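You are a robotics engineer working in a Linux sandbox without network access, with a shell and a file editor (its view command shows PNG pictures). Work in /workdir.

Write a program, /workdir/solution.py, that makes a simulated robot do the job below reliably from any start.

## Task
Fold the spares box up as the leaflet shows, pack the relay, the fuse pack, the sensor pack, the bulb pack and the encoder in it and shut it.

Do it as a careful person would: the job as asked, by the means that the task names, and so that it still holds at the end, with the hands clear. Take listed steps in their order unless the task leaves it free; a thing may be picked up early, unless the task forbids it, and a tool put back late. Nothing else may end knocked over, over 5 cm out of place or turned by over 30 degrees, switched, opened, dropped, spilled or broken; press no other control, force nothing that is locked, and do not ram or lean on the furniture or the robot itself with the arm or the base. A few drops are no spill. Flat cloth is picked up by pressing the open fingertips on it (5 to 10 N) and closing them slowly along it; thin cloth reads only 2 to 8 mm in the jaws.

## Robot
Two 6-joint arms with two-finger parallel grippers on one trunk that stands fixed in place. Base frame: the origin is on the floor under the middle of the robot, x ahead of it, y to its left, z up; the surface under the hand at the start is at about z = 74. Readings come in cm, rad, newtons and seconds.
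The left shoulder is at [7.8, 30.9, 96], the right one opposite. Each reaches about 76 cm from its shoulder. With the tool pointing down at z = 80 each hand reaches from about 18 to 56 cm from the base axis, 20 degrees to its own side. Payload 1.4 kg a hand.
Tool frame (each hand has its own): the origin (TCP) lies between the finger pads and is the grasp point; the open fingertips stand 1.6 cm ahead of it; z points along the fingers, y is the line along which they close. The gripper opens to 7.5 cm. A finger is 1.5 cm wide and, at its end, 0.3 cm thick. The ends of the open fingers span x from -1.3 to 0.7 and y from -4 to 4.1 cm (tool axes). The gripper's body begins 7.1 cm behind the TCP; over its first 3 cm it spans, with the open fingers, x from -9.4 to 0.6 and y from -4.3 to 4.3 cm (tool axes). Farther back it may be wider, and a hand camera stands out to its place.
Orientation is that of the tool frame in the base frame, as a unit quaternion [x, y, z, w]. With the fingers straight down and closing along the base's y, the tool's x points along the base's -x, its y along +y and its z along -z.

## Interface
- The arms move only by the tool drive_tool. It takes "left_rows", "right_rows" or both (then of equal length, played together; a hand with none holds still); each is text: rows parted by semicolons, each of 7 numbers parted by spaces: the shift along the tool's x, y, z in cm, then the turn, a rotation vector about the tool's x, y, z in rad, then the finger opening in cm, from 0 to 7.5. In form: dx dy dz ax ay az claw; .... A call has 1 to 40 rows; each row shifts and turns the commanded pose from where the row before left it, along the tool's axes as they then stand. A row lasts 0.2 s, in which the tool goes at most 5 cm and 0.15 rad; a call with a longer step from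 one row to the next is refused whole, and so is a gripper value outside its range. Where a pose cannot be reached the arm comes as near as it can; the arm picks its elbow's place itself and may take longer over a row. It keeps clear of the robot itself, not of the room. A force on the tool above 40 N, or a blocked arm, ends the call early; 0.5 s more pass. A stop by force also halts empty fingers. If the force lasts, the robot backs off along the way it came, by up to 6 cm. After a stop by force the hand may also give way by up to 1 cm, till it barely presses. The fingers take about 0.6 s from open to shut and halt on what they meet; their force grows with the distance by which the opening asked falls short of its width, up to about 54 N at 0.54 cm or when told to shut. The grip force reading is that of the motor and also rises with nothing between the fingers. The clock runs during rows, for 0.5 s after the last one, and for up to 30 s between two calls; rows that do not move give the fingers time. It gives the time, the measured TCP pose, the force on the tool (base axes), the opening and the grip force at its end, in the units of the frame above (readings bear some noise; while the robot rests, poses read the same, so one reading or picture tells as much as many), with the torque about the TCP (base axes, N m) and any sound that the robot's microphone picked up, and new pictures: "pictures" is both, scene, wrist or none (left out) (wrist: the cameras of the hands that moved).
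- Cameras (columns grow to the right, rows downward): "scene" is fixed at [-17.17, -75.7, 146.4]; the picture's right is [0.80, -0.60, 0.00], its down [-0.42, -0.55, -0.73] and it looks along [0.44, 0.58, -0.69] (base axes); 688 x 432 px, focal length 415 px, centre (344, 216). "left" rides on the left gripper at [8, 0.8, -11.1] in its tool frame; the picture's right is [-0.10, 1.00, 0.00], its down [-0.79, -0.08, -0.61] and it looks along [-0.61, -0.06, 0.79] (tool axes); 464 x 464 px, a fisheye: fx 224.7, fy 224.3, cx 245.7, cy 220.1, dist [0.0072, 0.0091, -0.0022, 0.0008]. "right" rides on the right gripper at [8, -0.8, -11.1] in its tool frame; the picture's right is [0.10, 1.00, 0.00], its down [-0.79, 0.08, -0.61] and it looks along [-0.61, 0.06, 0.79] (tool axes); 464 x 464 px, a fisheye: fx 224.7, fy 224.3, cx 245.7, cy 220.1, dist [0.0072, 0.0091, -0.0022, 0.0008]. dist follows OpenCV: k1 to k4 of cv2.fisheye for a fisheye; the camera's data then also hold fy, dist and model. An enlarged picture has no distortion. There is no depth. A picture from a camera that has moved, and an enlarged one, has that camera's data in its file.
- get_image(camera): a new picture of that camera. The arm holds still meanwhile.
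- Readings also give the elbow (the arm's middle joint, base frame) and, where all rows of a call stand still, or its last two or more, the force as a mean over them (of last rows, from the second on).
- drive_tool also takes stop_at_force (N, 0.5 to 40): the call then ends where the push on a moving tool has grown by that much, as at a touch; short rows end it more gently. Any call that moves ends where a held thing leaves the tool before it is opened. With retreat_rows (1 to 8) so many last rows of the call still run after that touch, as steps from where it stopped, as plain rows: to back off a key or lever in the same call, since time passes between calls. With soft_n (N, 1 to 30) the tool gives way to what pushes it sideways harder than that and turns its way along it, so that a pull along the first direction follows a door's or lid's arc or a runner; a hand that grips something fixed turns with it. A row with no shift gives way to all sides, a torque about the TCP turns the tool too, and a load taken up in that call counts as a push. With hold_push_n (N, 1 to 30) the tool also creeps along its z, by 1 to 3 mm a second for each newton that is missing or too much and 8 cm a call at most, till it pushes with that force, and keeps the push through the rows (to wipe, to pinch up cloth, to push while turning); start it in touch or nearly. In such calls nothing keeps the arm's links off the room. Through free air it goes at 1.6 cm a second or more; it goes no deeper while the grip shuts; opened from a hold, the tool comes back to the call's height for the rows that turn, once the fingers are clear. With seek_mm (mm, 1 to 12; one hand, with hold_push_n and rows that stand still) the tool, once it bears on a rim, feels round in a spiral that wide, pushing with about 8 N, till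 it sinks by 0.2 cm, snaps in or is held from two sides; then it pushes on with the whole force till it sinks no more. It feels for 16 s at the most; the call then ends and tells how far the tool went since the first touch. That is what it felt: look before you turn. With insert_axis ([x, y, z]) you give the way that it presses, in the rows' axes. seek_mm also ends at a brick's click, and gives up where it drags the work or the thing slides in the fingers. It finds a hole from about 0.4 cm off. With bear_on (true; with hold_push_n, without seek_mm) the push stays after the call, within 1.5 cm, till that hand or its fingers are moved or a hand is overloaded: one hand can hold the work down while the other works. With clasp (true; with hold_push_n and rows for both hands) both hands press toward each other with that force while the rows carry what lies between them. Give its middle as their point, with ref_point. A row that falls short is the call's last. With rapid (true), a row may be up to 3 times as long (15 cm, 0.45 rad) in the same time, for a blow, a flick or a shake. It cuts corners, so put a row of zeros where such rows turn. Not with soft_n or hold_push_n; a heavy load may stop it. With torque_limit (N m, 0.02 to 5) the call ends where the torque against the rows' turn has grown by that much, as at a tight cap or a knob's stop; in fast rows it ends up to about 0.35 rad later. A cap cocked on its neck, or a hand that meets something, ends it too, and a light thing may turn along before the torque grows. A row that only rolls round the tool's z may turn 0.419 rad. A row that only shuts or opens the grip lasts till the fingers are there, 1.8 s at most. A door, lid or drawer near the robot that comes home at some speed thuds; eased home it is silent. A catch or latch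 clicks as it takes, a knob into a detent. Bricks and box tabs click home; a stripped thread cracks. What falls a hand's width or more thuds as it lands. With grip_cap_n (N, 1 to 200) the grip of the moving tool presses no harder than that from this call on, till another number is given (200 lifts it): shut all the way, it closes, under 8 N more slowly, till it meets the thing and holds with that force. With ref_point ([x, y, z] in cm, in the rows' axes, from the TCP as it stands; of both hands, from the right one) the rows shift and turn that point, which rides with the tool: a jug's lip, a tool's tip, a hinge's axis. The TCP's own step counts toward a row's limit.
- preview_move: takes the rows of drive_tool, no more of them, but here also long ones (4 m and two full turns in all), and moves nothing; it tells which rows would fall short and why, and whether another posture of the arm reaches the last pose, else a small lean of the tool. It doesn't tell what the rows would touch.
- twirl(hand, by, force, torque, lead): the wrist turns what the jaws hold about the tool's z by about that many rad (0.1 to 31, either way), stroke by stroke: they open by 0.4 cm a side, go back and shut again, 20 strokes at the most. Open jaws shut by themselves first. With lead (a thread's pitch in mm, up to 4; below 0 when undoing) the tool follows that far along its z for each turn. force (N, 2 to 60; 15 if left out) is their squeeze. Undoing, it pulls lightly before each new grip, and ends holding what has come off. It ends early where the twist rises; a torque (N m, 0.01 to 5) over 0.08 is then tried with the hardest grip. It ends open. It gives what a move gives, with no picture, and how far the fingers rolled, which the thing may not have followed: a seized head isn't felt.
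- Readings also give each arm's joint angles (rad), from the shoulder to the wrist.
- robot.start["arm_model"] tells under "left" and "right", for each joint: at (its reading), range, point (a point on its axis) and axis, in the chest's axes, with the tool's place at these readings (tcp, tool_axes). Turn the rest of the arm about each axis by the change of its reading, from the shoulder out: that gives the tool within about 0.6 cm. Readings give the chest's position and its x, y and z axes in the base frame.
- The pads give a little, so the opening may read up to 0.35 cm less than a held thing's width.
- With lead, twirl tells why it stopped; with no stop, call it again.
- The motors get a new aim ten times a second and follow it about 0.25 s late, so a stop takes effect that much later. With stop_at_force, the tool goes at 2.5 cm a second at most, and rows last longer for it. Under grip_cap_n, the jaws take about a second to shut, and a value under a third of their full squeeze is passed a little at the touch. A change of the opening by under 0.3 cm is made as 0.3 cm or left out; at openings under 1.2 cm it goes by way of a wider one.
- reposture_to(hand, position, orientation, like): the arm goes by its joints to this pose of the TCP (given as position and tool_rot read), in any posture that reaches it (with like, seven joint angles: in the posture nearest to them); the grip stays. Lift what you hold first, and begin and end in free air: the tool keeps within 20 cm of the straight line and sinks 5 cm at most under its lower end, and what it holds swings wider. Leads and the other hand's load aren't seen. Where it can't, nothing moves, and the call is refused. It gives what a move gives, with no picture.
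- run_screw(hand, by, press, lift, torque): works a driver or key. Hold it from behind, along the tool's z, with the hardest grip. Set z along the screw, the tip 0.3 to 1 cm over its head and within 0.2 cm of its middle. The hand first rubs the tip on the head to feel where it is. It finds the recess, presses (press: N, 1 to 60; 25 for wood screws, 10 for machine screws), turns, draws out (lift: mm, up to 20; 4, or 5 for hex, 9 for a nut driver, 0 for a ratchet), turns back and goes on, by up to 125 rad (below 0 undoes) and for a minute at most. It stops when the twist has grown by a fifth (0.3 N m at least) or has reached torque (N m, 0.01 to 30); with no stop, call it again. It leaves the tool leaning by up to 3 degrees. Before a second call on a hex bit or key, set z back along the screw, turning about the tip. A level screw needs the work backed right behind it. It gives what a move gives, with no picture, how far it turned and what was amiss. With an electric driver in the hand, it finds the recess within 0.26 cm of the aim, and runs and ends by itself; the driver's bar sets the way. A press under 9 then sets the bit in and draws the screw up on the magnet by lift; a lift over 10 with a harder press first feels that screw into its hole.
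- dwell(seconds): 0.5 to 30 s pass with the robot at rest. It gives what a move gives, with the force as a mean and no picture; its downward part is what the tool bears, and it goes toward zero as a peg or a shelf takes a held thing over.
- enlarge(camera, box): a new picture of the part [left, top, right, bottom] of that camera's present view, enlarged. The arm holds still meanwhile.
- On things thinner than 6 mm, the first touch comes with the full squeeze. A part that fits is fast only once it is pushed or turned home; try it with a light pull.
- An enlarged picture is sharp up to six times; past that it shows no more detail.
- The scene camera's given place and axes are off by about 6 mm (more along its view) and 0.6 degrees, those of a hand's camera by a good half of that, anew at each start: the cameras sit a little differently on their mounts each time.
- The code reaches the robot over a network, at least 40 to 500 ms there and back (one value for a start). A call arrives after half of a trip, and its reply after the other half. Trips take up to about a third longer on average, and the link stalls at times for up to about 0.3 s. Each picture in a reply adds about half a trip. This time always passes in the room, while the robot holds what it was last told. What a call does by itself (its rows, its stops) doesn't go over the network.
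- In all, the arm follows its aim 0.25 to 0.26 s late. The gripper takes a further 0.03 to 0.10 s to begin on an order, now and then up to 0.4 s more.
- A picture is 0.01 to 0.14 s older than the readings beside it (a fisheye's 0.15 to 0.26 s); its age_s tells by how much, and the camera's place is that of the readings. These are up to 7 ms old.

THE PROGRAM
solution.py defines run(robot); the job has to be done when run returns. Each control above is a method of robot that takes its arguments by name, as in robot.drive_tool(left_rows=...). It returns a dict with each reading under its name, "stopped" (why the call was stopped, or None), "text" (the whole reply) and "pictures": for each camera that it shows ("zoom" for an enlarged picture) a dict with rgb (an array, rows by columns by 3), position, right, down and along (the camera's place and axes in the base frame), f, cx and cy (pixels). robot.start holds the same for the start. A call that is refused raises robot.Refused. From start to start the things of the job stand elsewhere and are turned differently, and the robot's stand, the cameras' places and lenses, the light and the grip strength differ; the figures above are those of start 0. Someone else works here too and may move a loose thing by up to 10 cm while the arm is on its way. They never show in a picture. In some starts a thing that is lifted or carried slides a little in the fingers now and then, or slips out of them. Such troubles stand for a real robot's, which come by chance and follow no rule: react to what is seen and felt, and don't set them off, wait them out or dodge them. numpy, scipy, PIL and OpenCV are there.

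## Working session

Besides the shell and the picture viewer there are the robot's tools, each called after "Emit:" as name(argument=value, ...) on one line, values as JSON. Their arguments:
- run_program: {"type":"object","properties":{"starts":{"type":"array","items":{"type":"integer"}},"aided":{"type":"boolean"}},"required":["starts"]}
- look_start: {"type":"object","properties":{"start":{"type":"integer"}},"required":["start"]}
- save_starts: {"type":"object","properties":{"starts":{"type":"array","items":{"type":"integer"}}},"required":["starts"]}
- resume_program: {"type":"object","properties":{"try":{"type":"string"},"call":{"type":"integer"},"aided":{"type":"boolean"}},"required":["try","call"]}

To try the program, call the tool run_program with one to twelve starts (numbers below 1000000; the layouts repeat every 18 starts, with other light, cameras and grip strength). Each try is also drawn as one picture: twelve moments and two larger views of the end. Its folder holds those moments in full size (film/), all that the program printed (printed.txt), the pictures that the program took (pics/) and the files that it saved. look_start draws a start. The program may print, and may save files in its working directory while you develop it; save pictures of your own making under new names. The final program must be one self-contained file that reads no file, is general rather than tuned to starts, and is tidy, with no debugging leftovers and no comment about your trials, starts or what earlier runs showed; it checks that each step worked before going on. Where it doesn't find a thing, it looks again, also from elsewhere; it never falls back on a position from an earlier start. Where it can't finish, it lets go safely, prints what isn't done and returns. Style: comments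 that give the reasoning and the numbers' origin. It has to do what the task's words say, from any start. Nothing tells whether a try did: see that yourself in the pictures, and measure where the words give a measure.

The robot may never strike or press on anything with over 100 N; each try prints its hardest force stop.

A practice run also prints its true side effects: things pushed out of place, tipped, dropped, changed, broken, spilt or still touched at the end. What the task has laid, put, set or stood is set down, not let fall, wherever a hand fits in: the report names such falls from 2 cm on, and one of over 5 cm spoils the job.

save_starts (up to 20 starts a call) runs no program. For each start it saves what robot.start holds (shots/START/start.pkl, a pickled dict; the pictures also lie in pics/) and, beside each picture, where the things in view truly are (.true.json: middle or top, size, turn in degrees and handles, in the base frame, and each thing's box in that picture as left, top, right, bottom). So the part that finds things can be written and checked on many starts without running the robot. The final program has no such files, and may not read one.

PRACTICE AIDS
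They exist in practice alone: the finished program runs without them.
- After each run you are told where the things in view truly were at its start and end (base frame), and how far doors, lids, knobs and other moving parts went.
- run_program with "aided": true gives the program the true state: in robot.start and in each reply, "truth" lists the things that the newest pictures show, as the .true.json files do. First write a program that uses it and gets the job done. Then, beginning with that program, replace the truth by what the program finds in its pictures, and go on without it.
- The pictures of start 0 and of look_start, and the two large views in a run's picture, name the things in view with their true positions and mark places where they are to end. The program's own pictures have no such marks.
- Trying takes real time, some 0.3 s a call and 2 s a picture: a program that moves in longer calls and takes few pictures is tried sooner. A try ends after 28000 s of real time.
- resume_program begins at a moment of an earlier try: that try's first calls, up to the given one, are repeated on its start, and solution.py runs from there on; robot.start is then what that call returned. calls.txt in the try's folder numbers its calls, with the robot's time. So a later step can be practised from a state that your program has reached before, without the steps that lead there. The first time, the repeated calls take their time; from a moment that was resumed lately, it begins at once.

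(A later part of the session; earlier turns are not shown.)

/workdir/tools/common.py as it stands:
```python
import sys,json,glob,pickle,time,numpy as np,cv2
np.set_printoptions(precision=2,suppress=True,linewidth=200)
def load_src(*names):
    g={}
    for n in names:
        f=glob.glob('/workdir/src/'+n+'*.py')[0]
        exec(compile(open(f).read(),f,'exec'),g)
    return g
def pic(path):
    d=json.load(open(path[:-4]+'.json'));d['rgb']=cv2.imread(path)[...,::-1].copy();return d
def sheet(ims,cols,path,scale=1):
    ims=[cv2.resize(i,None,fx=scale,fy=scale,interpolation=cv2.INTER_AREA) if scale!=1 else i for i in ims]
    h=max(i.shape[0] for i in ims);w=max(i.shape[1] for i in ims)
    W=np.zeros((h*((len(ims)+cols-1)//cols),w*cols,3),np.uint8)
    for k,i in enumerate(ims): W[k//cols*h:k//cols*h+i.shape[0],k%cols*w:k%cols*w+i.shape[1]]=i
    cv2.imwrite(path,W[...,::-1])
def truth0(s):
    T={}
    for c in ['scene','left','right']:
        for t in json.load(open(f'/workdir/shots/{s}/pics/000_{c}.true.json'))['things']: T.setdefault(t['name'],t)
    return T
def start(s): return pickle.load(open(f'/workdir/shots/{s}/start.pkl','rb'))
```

```bash
cd /workdir && wc -l src/*.py && cat build.sh && cat tools/dry.py && cat tools/t4.py
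```

```text
   109 src/a_geom.py
   120 src/b_arm.py
   111 src/c_box.py
   241 src/d_see.py
   128 src/e_room.py
   243 src/f_hands.py
    78 src/g_survey.py
   258 src/h_ways.py
   198 src/i_plan.py
   669 src/j_job.py
    14 src/k_main.py
  2169 total
#!/bin/bash
cd /workdir; cat src/*.py "$@" > solution.py; python3 -c "import ast;ast.parse(open('solution.py').read())"
"""dry run with a fake robot: python3 dry.py RUN... (old survey runs) or new checkpoints"""
from common import *
import os,sys,io,builtins,traceback
import i2
from multiprocessing import Pool
src=''.join(open(f).read() for f in sorted(glob.glob('/workdir/src/*.py')))+open('/workdir/dev3/hooks.py').read()
open('/tmp/dry_solution.py','w').write(src)
def one(run,keep=False,last=99,first=1):
    os.chdir('/workdir/tools')
    s=int(run.split('start')[1]);new=glob.glob(f'/workdir/runs/{run}/ck_*_s1.pkl')
    if not new: V,blank,s,arms=i2.views(run)
    os.makedirs(f'/tmp/dry/{run}',exist_ok=True);os.chdir(f'/tmp/dry/{run}')
    g={};exec(compile(src,'/tmp/dry_solution.py','exec'),g);G=type('G',(),g);pr=g['print']
    class Refused(Exception): pass
    class Fake:
        def __init__(f): f.start=start(s);f.Refused=Refused;f.t=0;f.cpu=time.process_time();f.maxcpu=0
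        def tick(f,dt):
            c=time.process_time()-f.cpu;f.maxcpu=max(f.maxcpu,c);f.t+=dt+.3+min(c,30);f.cpu=time.process_time()
            if c>8: pr('      CPU %.0f'%c)
            return dict(time_s=f.t,stopped=None,text='')
        def drive_tool(f,left_rows=None,right_rows=None,**k):
            r=np.array([[float(v) for v in row.split()] for row in (left_rows or right_rows).split(';')])
            assert len(r)<=40 and np.isfinite(r).all() and G.norm(r[:,:3]).max()<=5 and G.norm(r[:,3:6]).max()<=.15 and 0<=r[:,6].min() and r[:,6].max()<=7.5,(r,)
            return f.tick(.2*len(r)+.5)
        def reposture_to(f,**k): return f.tick(1.5)
        def dwell(f,seconds): return f.tick(seconds)
    fake=Fake();spy=G.Spy(fake)
    if new: job=G.revive(pickle.load(open(new[0],'rb')),spy);H=job.hands
    else:
        job=G.Job(spy);H=job.hands
        for h in G.HANDS: H.arm[h].cal=arms[h].cal
        H.box=G.Box(blank.base)
        V=[(lambda v:(v.__setattr__('__class__',G.View),v)[1])(v) for v in V]
        H.room=G.Room(V,H.box)
        for name in G.SIZES:
            item=G.Item(name,G.pose(p=G.apply(H.box.base,-20*G.Y)))
            if not job.sight(V,item,anywhere=True): pr('NOT FOUND',name);continue
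            H.loose.append(item)
        H.room=G.Room(V,H.box,H.loose)
    T=truth0(s)
    for i in H.loose: pr(i.name,i.T[:2,3],T.get(i.name,{}).get('centre'))
    pr('box',H.box.base[:2,3],G.heading(H.box.base))
    def setq(h,q): H.now[h+'_joint angles']=np.insert(q*H.arm[h].sign+H.arm[h].zero,2,0)
    state=dict(width=.3,angles={})
    for h in G.HANDS: H.bias[h]*=0
    play=H.play
    def fplay(h,postures,claws=None,lead=0,**k):
        k.pop('pictures',0)
        q=np.reshape(postures,(-1,6))
        if H.arm[h].room(q).min()<-3: pr('      ROOM %.0f'%H.arm[h].room(q).min(),traceback.extract_stack(limit=4)[0].name,traceback.extract_stack(limit=4)[1].name)
        play(h,postures,claws,lead,**k)
        if not np.array_equal(q[-1],aim0[h]) or True:
            if postures is not prev[h]: setq(h,np.clip(q[-1],H.arm[h].low,H.arm[h].high))
        prev[h]=H.aim[h]
        H.now[h+'_opening']=max(H.claw[h],state['width'])
    aim0=dict(H.aim);prev=dict(H.aim);H.play=fplay
    H.picture=lambda h:(fake.tick(1),None)[1]
    def look(h,ranges={},slack=1.5,rival=None):
        fake.tick(2);H.box=H.box.bent(state['angles']);state['angles']={};return True
    job.look=look;job.notice=lambda v:None;job.sight=lambda *a,**k:True
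    def after(name,f):
        old=getattr(job,name)
        def new(*a,**k):
            r=old(*a,**k);f(*a,**k);return r
        setattr(job,name,new)
    after('lift',lambda way:state['angles'].update({'top':10,'inner':10} if way.name=='top' else {way.name:36}))
    after('hook',lambda way,last:state['angles'].update({way.name:84 if last>149 else 81}))
    after('rock',lambda way:state['angles'].update(dict.fromkeys(G.FRONT[:3]+G.SIDES+G.EARS[2:],90)))
    after('seat',lambda:setattr(H,'clicks',2))
    carry=job.carry
    def fcarry(item,way,*a,**k):
        state['width']=way.width
        try: carry(item,way,*a,**k)
        finally: state['width']=.3
    job.carry=fcarry
    def tuck(way):
        for l,o in((way.NEAR+1,6.6),(way.LANDS,5)): H.follow(way.hand,H.box.base@way.tuck(l,o),o)
        H.follow(way.hand,H.box.base@[G.raised(way.path[-1],up) for up in (0,2,8)],7.5)
    job.tuck=tuck;job.tell=lambda *a:None
    g['save']=lambda job,tag:pr('CK',tag,'%.0fs'%fake.t) or ims.append(G.room_picture(H,None)[:180,20:260])
    ims=[G.room_picture(H,None)[:180,20:260]]
    if keep and last==1: return G,job
    try: G.proceed(job,first,last);H.retire();out='ok'
    except Exception as e: pr(traceback.format_exc()[-1500:]);out=repr(e)
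    if keep: return G,job
    g['_LOG'].close();log=open('log.txt').read();sheet([i[...,::-1] for i in ims],5,'rooms.png',1.5)
    return '%s %s t=%.0f maxcpu %.0f draws %d carries %d rakes %d fails %d room %d'%(run,out[:150],fake.t,fake.maxcpu,log.count('\ndraw'),log.count('\ncarry'),log.count('\nrake'),log.count('FAILED'),log.count('ROOM'))
if __name__=='__main__':
    runs=sys.argv[1:] or i2.RUNS
    for r in Pool(2).imap(one,runs): print(r,flush=True)
from ck import *
for run in ('047_start15','047_start7','047_start0','047_start5'):
    job,V=survey_views(run);H=job.hands;H.room=Room(V,H.box,H.loose);P=job.planner
    item=min(H.loose,key=lambda i:i.T[0,3]);print(run,item.name,item.T[:2,3],round(heading(item.T)),'things',lookup(H.room.to_things,item.T[:3,3]))
    for free in (0,1):
        if free: H.box=H.box.moved(30,-30,0);H.loose=[item]
        grips=P.carries(item);turns=pose(turn(Z,np.array([0,180,18,-18,162,198.])));c=P.costs(grips,item.T@turns,3)
        g=sorted([(round(P.gap(grips[w],item.T@turns[b],H.litter(item),H.box),1),grips[w].key[1:],b) for w,b in zip(*np.nonzero(np.isfinite(c)))],reverse=True)
        print('  carry',len(g),[(float(a),b,int(c)) for a,b,c in g[:2]])
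        out=[]
        for sh in (9*X,):
            sh=rotate(inv(item.T),sh)
            ways=P.ranked(combinations(Rake,H.arm,item,sh,**{**Rake.CHOICES,'lean':[-40,-20,0,25,45]}),item.T,2)
            g=sorted([(round(float(P.gap(w,item.T,H.litter(item),H.box)),1),w.key[1:]) for w in ways],reverse=True);print('  rake',len(g),g[:3])
```

```bash
cd /workdir && cat src/h_ways.py
```

```text
# ---------------------------------------------------------------------------------------------------- ways to work
SIDES = ["right side", "left side"]
FRONT = ["front", "top", "inner", "right tab", "left tab"]
ROLLED = FRONT + ["right front ear", "left front ear"]
END = TIP - .3 * X                     # the middle of the shut fingers' end, which is 1.5 by 0.6 cm


class Way:
    """One way to do a step: the hand, and its key poses and openings in the frame of the box or item. The hand has to
    keep off the box but for the panels in `ignores`. It bears with `force`, or with `least` if it can't do more, on
    the points in `stands`, which need the table under them."""
    cost, force, least, stands, ignores = 0.0, 0.0, 0.0, np.zeros((1, 3)), []
    sweeps = []                        # angles that the creases pass, at which the box must not meet the hand that holds it
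    shared = None                      # how many of the key poses that hand stays for, if not for all


def combinations(kind, *fixed, **choices):
    """A way for each combination of the choices, which also serves as its key."""
    ways = []
    for values in itertools.product(*choices.values()):
        ways.append(kind(*fixed, **dict(zip(choices, values))))
        ways[-1].key = (kind.__name__, *values)
    return ways


def bearing(deg):
    """Unit vectors in a crease's frame, at these angles up from the flat panel."""
    return np.stack([cos(deg), 0 * cos(deg), sin(deg)], -1)


def strip(wall, top, up, bend, out):
    """The point `out` cm along the panel beyond a wall and its top, with the wall at `up` and the rest bent by `bend`."""
    return wall * bearing(up) + top * bearing(up + bend / 2) + out * bearing(up + bend)


class Astride(Way):
    """A hand astride a crease, `station` cm from its middle, closing across it. `sign` says which way round the hand
    is, and `lean` how far it leans along the crease. The crease's frame has x out along the flat panel and z up."""
    CHOICES = dict(hand=HANDS, sign=[1, -1], lean=[-30, -15, 0, 15, 30])

    def __init__(self, name, hand, station, sign, lean):
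        self.name, self.hand, self.sign, self.lean, self.cost = name, hand, sign, lean, abs(lean) / 30
        k = NAMES.index(name)
        out, along = np.cross(Z, AXIS[k]), station + 22 * ("wing" in name)
        self.frame = pose(np.column_stack([out, np.cross(Z, out), Z]), PIVOT[k] + abs(AXIS[k]) * along)

    def finger(self, opening, side):
        """The tip of the outer (1) or inner (-1) finger, in the tool frame."""
        return TIP + np.asarray(side * self.sign * opening / 2)[..., None] * Y

    def at(self, tilt, opening, x, z, side=-1):
        """The pose with that finger's tip at (x, z) of the crease's frame. A positive tilt raises the outer finger."""
        R = turn(Y, -np.asarray(tilt, float)) @ turn(X, self.lean) @ frame(-Z, self.sign * Y)
        place = np.asarray(x)[..., None] * X + (np.asarray(z)[..., None] + .5 * abs(sin(self.lean))) * Z
        return self.frame @ placed(R, place, self.finger(np.asarray(opening, float), side))


class Fold(Astride):
    """One finger pins the card inside the crease, the other works the flap from outside, up to a tilt of `tilt`.
    The two creases of the front wall's top bend as one."""
    force, least = 26.0, 20.0          # with less, the flap levers the pinned panel off the table
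    GAP = .6                           # between the outer pad and the flap's edge, for the hand to come down
    HOOKS = 27                         # the angle from which the flap's edge slides up a closing pad (friction 0.5)

    def __init__(self, box, name, hand, station, sign, lean, tilt):
        super().__init__(name, hand, station, sign, lean)
        self.creases, outer = ("top,inner", "inner") if name == "top" else (name, name)
        x = np.arange(3, 6, .02)
        self.length = x[_inside(NAMES.index(outer), apply(self.frame, x[:, None] * X)) > 0].max()
        self.angle, self.tilt = box[self.creases], tilt
        self.inset = min(5.6, OPEN - self.GAP - self.length * max(cos(self.angle), 0))
        self.cost += (49 - tilt) / 15 if self.angle < self.HOOKS else abs(42 - tilt) / 15
        # The last pose is for a look at the flap's inner face: from straight above, a standing flap is seen edge-on.
        self.openings, over = np.array([OPEN, OPEN, 6, 3, OPEN, OPEN]), max(self.length * sin(self.angle), 2) + 2.5
        self.poses = self.at([-2, -2, tilt / 2, tilt, tilt, tilt / 2], self.openings, -self.inset, [over, .15, .15, .15, .15, 7])
        self.stands = apply(self.frame, [[-self.inset, 0, 0], [0, 0, 0]])
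        self.ignores = list(itertools.compress(NAMES, CARRIES[NAMES.index(name)]))


class Hold(Astride):
    """A grip on both faces of a standing wall, `height` cm up: to draw the box over the table, or to hold it down
    with that wall upright."""

    def __init__(self, name, hand, station, sign, lean, force=0.0, height=2.2):
        super().__init__(name, hand, station, sign, lean)
        self.openings, self.force, self.least = np.array([5, 5, 0]), force, .6 * force
        self.poses = self.at(0, 0, np.array([.8, .8, 0]) if name != "front" else -.34, np.array([6.5, height, height]))
        self.ignores, self.stands = ROLLED if name == "front" else [name], apply(self.frame, [[-1, 0, 0]]) * (force > 0)


class Press(Way):
    """Shut fingers that press on a spot by the lowest corner of their end, to pin the box while the other hand works.
    They lean out from the arm's foot and to one side, and are rolled from the middle of the wrist's range."""
    CHOICES = dict(hand=HANDS, lean=[-15, 0, 15, 30, 42], side=[-32, -16, 0, 16, 32], roll=[-90, -45, 0, 45, 90])

    def __init__(self, arms, base, force, spot, hand, lean, side, roll):
        self.hand, self.force, self.least, self.stands, self.openings = hand, force, .6 * force, np.array([spot]), np.zeros(2)
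        self.ignores = ROLLED if spot[2] > 1 else []
        self.out = base[:3, :3].T @ unit((apply(base, spot) - arms[hand].foot) * [1, 1, 0])
        R = turn(self.out, side) @ turn(np.cross(self.out, Z), lean) @ frame(-Z, -self.out) @ turn(Z, roll)
        self.point = END - np.clip(8 * R[2], -1, 1) * [.75, .3, 0]
        self.poses = placed(R, self.stands + [[0, 0, 6], [0, 0, 0]], self.point)
        # The nearer to the box's middle, the less the box tends to turn about the fingers.
        self.cost = norm(self.stands[0]) / 8 + np.hypot(lean, side) / 40


class Seat(Way):
    """Shut fingers press on the top of the rolled wall, with the 1.5 cm of their ends across it."""
    force, least, ignores = 24.0, 18.0, ROLLED

    def __init__(self, hand, station, sign, lean):
        self.hand, self.stands, self.openings, self.cost = hand, np.array([[station, -7.7, 4.95]]), np.zeros(2), abs(lean) / 20
        self.poses = placed(turn(Y, lean) @ frame(-Z, sign * Y), self.stands + [[0, 0, 5], [0, 0, 0]], END)


class Poke(Way):
    """Shut fingers push an ear round while the other hand holds the box. They lean back so that only their tips
    touch it, low down: a push at its top would tip the side wall in and jam the ear on the card under it, or later
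    bend the wall out. `facing` is the angle from the push to the tool's x at first; the hand follows a share of the turn.
    Where room is short it starts with only a `part` of its lean, since the first degrees take little force."""
    CHOICES = dict(hand=HANDS, facing=range(-150, 181, 30), share=[1, .66, .33, 0], part=[1, .35])
    RADIUS, HEIGHT = 4.3, 1.7

    def __init__(self, box, name, hand, facing, share, part):
        self.name, self.hand, self.ignores = name, hand, [name]
        side = PARENT[NAMES.index(name)]
        mirror = np.r_[np.sign(OUTLINE[NAMES.index(name)].mean(0)), 1]
        way = lambda deg: (cos(deg)[:, None] * Y - sin(deg)[:, None] * X) * mirror
        self.angles = e = np.arange(-27, 142, 3.0)
        ahead, off = way(e + 90), facing + (share - 1) * e
        # Over their last 3.2 cm the fingers widen by 1.3 cm on their backs and by 1.9 cm on the side of the tool's -x.
        lean = 5 + atan(np.hypot(1.3 * sin(off), 1.9 * np.minimum(cos(off), 0)), 3.2)
        R = turn(np.cross(ahead, Z), lean * np.interp(e, [0, 33], [part, 1])) @ frame(-Z, way(e + 90 + off))
        clear = CARD / 2 + np.hypot(.75 * cos(off), .3 * sin(off))
        tips = [9.65, 7.82, self.HEIGHT] * mirror + self.RADIUS * way(e) - clear[:, None] * ahead
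        # On a side wall that leans out, the ear rises as it turns in; tips that got under it would lever the wall down.
        leaning = about(PIVOT[side], AXIS[side], np.clip(box.angles[side], 72, 90) - 92)
        self.path, self.ahead = placed(R, apply(leaning, tips), END), rotate(leaning, ahead)
        self.claws, self.points = 0 * e, np.tile(END, (len(e), 1))
        self.pushes = np.interp(e, [-8, 15, 141], [0, 1, 2.5])[:, None] * self.ahead
        keys = self.path[np.searchsorted(e, [-27, 0, 30, 63, 100, 141])]
        self.poses = np.concatenate([raised(keys[:1], 6), keys, raised(keys[3:4], 6)])
        self.openings, self.cost = np.zeros(len(self.poses)), lean.mean() / 25 + 1.5 * (1 - part)


class Roll(Astride):
    """A fingertip gets under the raised edge of the front strip, pushes it up till the wall stands, and bends the inner
    wall over and down. The other finger then meets it from outside the front wall."""
    WALL, TOP, INNER, OVERLAP = 4.79, .68, 4.67, 1.47
    ignores, sweeps = FRONT, [{"front": 90, "top": half, "inner": half} for half in (15, 30, 45, 60)]

    def __init__(self, box, hand, station, sign, lean, tilt):
        super().__init__("front", hand, station, sign, lean)
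        first, rise = np.clip(box["top,inner"], 0, 150), np.arange(np.clip(box["front"] - 6, 0, 84), 90, 3)
        self.angles = bend = np.r_[first + 0 * rise, np.linspace(first, 180, int((180 - first) / 3) + 1)]
        up, self.bent = np.r_[rise, np.full(len(bend) - len(rise), 90)], len(rise)
        # The edge rides on the finger's back, which is 22 degrees steeper than the finger, till the strip is steeper still.
        edge, back = strip(self.WALL, self.TOP, up, bend, self.INNER), 112 + tilt
        tips = edge - self.OVERLAP * bearing(np.maximum(up + bend, back)) + .3 * bearing(np.maximum(up + np.minimum(bend, 120), back) - 90)
        tips[:, 2] = np.maximum(tips[:, 2], .35)
        tilts = np.maximum(np.interp(bend, [0, 60, 90, 160], [tilt, max(tilt, -42), -30, 0]) + up - 90, tilt)
        # The outer fingertip stays 1 cm below the front wall's top. Once the push on the strip is downward, it has to
        # hold that wall against the ears, or the strip would come to lie on them.
        claws = np.maximum((np.where(up < 90, .15, np.interp(bend, [55, 90], [1, .15])) - (tips * bearing(up - 90)).sum(1)) / np.maximum(sin(up - tilts), .3),
                           ((tips * bearing(up)).sum(1) - 3.8) / np.maximum(-cos(up - tilts), .1))
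        self.claws = np.clip(claws, 0, np.where(bend > 90, OPEN, np.clip((tips[:, 2] - 2.5) / sin(-tilt), 0, OPEN)))
        self.path, self.points = self.at(tilts, self.claws, tips[:, 0], tips[:, 2]), self.finger(self.claws, -1)
        self.ahead = rotate(self.frame, bearing(up + bend + 90))
        # While the edge rides on the finger, friction lifts it, and that needs a push along the strip.
        rising = (np.interp(up + bend, [first, first + 9], [-.5, 1.5])[:, None] * bearing(up + bend + 90) -
                  np.interp(up + bend, [back, back + 25], [4, 0])[:, None] * bearing(up + bend / 2) +
                  np.interp(first, [45, 90], [0, 3.5]) * bearing(up + 90))
        self.touch = 3 * (edge[0, 2] < 2.6)                # under a low edge, the finger slides along the table
        inward, down = (np.interp(bend, [0, 15, 45, 90, 135, 180], f) for f in ([1.5, 3.5, 2.5, 3, 2.5, 1.5], [0, 0, 1, 5, 6, 4]))
        self.pushes = rotate(self.frame, np.where(up[:, None] < 90, rising, -np.c_[inward, 0 * bend, down]))
        start = tips[0] + 1.5 * bearing(max(up[0] + first, 90) - 90)
        claw, now = min(self.claws[0] + 2.5 * (first > 60), OPEN), strip(self.WALL, self.TOP, box["front"], first, self.INNER)
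        entry = self.at(tilts[0], claw, max(now[0] + 2, start[0]), np.array([max(now[2], start[2], 3) + 3, start[2]]))
        keys = np.r_[0, self.bent // 2, np.linspace(self.bent, len(bend) - 1, 5).astype(int)]
        self.poses = np.concatenate([entry, self.path[keys], self.at([10], 0, -.34, 1.8)])
        self.openings, self.cost = np.r_[claw, claw, self.claws[keys], 0], self.cost + (50 + tilt) / 20


class Raise(Hold):
    """A grip on the lid's flap or one of its wings, which swings the lid and the back wall up as one piece."""
    ANGLE = 56

    def __init__(self, box, name, hand, station, sign, lean):
        super().__init__(name, hand, station, sign, lean)
        swing = lambda deg: about(PIVOT[NAMES.index("back")], X, deg)
        self.angles = np.arange(self.ANGLE, min(box["back"], 40), -1.5)[::-1]
        self.path, self.claws, self.points = swing(self.angles) @ self.poses[2], 0 * self.angles, np.tile(TIP, (len(self.angles), 1))
        # A slight pull along the lid keeps its own crease straight.
        self.ahead, self.pushes = rotate(swing(self.angles), Z), rotate(swing(self.angles), [0, 2, 3])
        self.rest = swing(.6 * (self.ANGLE - 14)) @ self.poses[2]
        self.poses = np.concatenate([inv(box.base) @ box.panels()[NAMES.index("lid")] @ self.poses, self.path[[len(self.path) // 2, -1]]])
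        self.openings = np.r_[self.openings, 0, 0]


class Shut(Astride):
    """The outer finger gets under the raised lid, pushes it up and bends it over the box. From ALONE degrees on, its
    push holds the box down by itself. The flap, whose crease can't be set beyond 90 degrees, would land on the front
    wall at LANDS degrees, so from NEAR on the inner finger stands before it, ready to tuck it in."""
    WALL, LID, LEVER, ALONE, NEAR, LANDS = 4.84, 15.32, 10.5, 51, 69, 77
    ignores, shared, touch, sweeps = NAMES, 7, 0, [{"back": 90, "lid": lid} for lid in (20, 32, 44, ALONE + 3)]

    def __init__(self, box, hand, station, sign, lean, tilt):
        super().__init__("back", hand, station, sign, lean)
        first, rise = np.clip(box["lid"], 0, self.ALONE - 3), np.arange(np.clip(box["back"], 0, 84) - 3, 90, 3)
        self.angles = bend = np.r_[first + 0 * rise, np.arange(90, first, -1.5)[::-1]]
        up, self.bent = np.r_[rise, np.full(len(bend) - len(rise), 90)], len(rise)
        edge, slope = strip(self.WALL, 0, up, bend, self.LID), up + bend
        # The lid's edge rides on the finger's pad till the lid is the steeper of the two.
        inset = np.interp(slope, [50, 90], [2.2, self.LID - self.LEVER])
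        self.tips = edge - inset[:, None] * bearing(np.maximum(slope, 90 + tilt)) + .2 * bearing(slope - 90)
        tilts = np.where(up < 90, tilt, np.interp(bend, [0, 35, 50, 75, 84], [tilt, max(tilt, -34), -20, -5, -10]))
        self.claws = np.full(len(bend), OPEN)
        self.path, self.points = self.at(tilts, OPEN, self.tips[:, 0], self.tips[:, 2], 1), self.finger(self.claws, 1)
        self.ahead = rotate(self.frame, bearing(slope + 90))
        self.pushes = 2 * self.ahead
        last = [self.tuck(self.NEAR, OPEN), self.tuck(self.LANDS, 5), self.path[-1]]
        if box["back,lid"] > 90 + self.ALONE + 8:          # a lid that has stayed this far down is met from above
            self.shared, self.poses = 0, np.array([raised(last[0], 8), *last])
        else:
            entry = raised(self.path[:1], -.5) @ pose(p=[[0, 0, -9], [0, 0, -2]])
            self.poses = np.array([*entry, *self.path[np.r_[0, self.bent // 2, self.bent, np.searchsorted(bend, [33, self.ALONE])]], *last])
        self.openings = np.r_[np.full(len(self.poses) - 2, OPEN), 5, OPEN]
        self.cost += (50 + tilt) / 20

    def tuck(self, lid, opening):
        """The outer finger on the lid at this angle, and the hand tilted so that the inner one just clears the front wall."""
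        x, _, z = self.tips[np.searchsorted(self.angles, lid)]
        return self.at(min(lid - 60, 14), opening, x, z, 1)


class Carry(Way):
    """A grip on an item, across its width or its length, with `spare` cm more opening than it needs. The hand leans
    only about the line along which it closes, so that both fingertips stay equally low, 0.45 cm over the table."""
    stands = NOTHING

    def __init__(self, item, hand, lengthwise, lean, spare):
        self.hand, self.width, self.cost = hand, item.size[1 - lengthwise], abs(lean) / 30 + lengthwise + (3 - spare) / 2
        heights = .45 + .75 * abs(sin(lean)) + .8 * cos(lean) + np.array([7.5, 3, 0])
        self.poses = placed(turn(Z, 90 * lengthwise) @ turn(Y, lean) @ frame(-Z, X), np.outer(heights, Z), END - .8 * Z)
        self.openings = np.full(3, min(self.width + spare, OPEN))


class Rake(Press):
    """Shut fingers press on an item that no grip can get at, and slide it by `shift`."""
    CHOICES = dict(hand=HANDS, lean=[0, 25, 45, 54, 62], side=[-32, -16, 0, 16, 32], roll=[-90, -45, 0, 45, 90])

    def __init__(self, arms, item, shift, **slant):
        super().__init__(arms, item.T, 6.0, (0, 0, item.size[2]), **slant)
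        self.shift, self.ignores = shift, []
        self.poses, self.openings = np.concatenate([self.poses, pose(p=self.shift) @ self.poses[::-1]]), np.zeros(4)
        self.stands = np.array([1.4 * self.shift])
```

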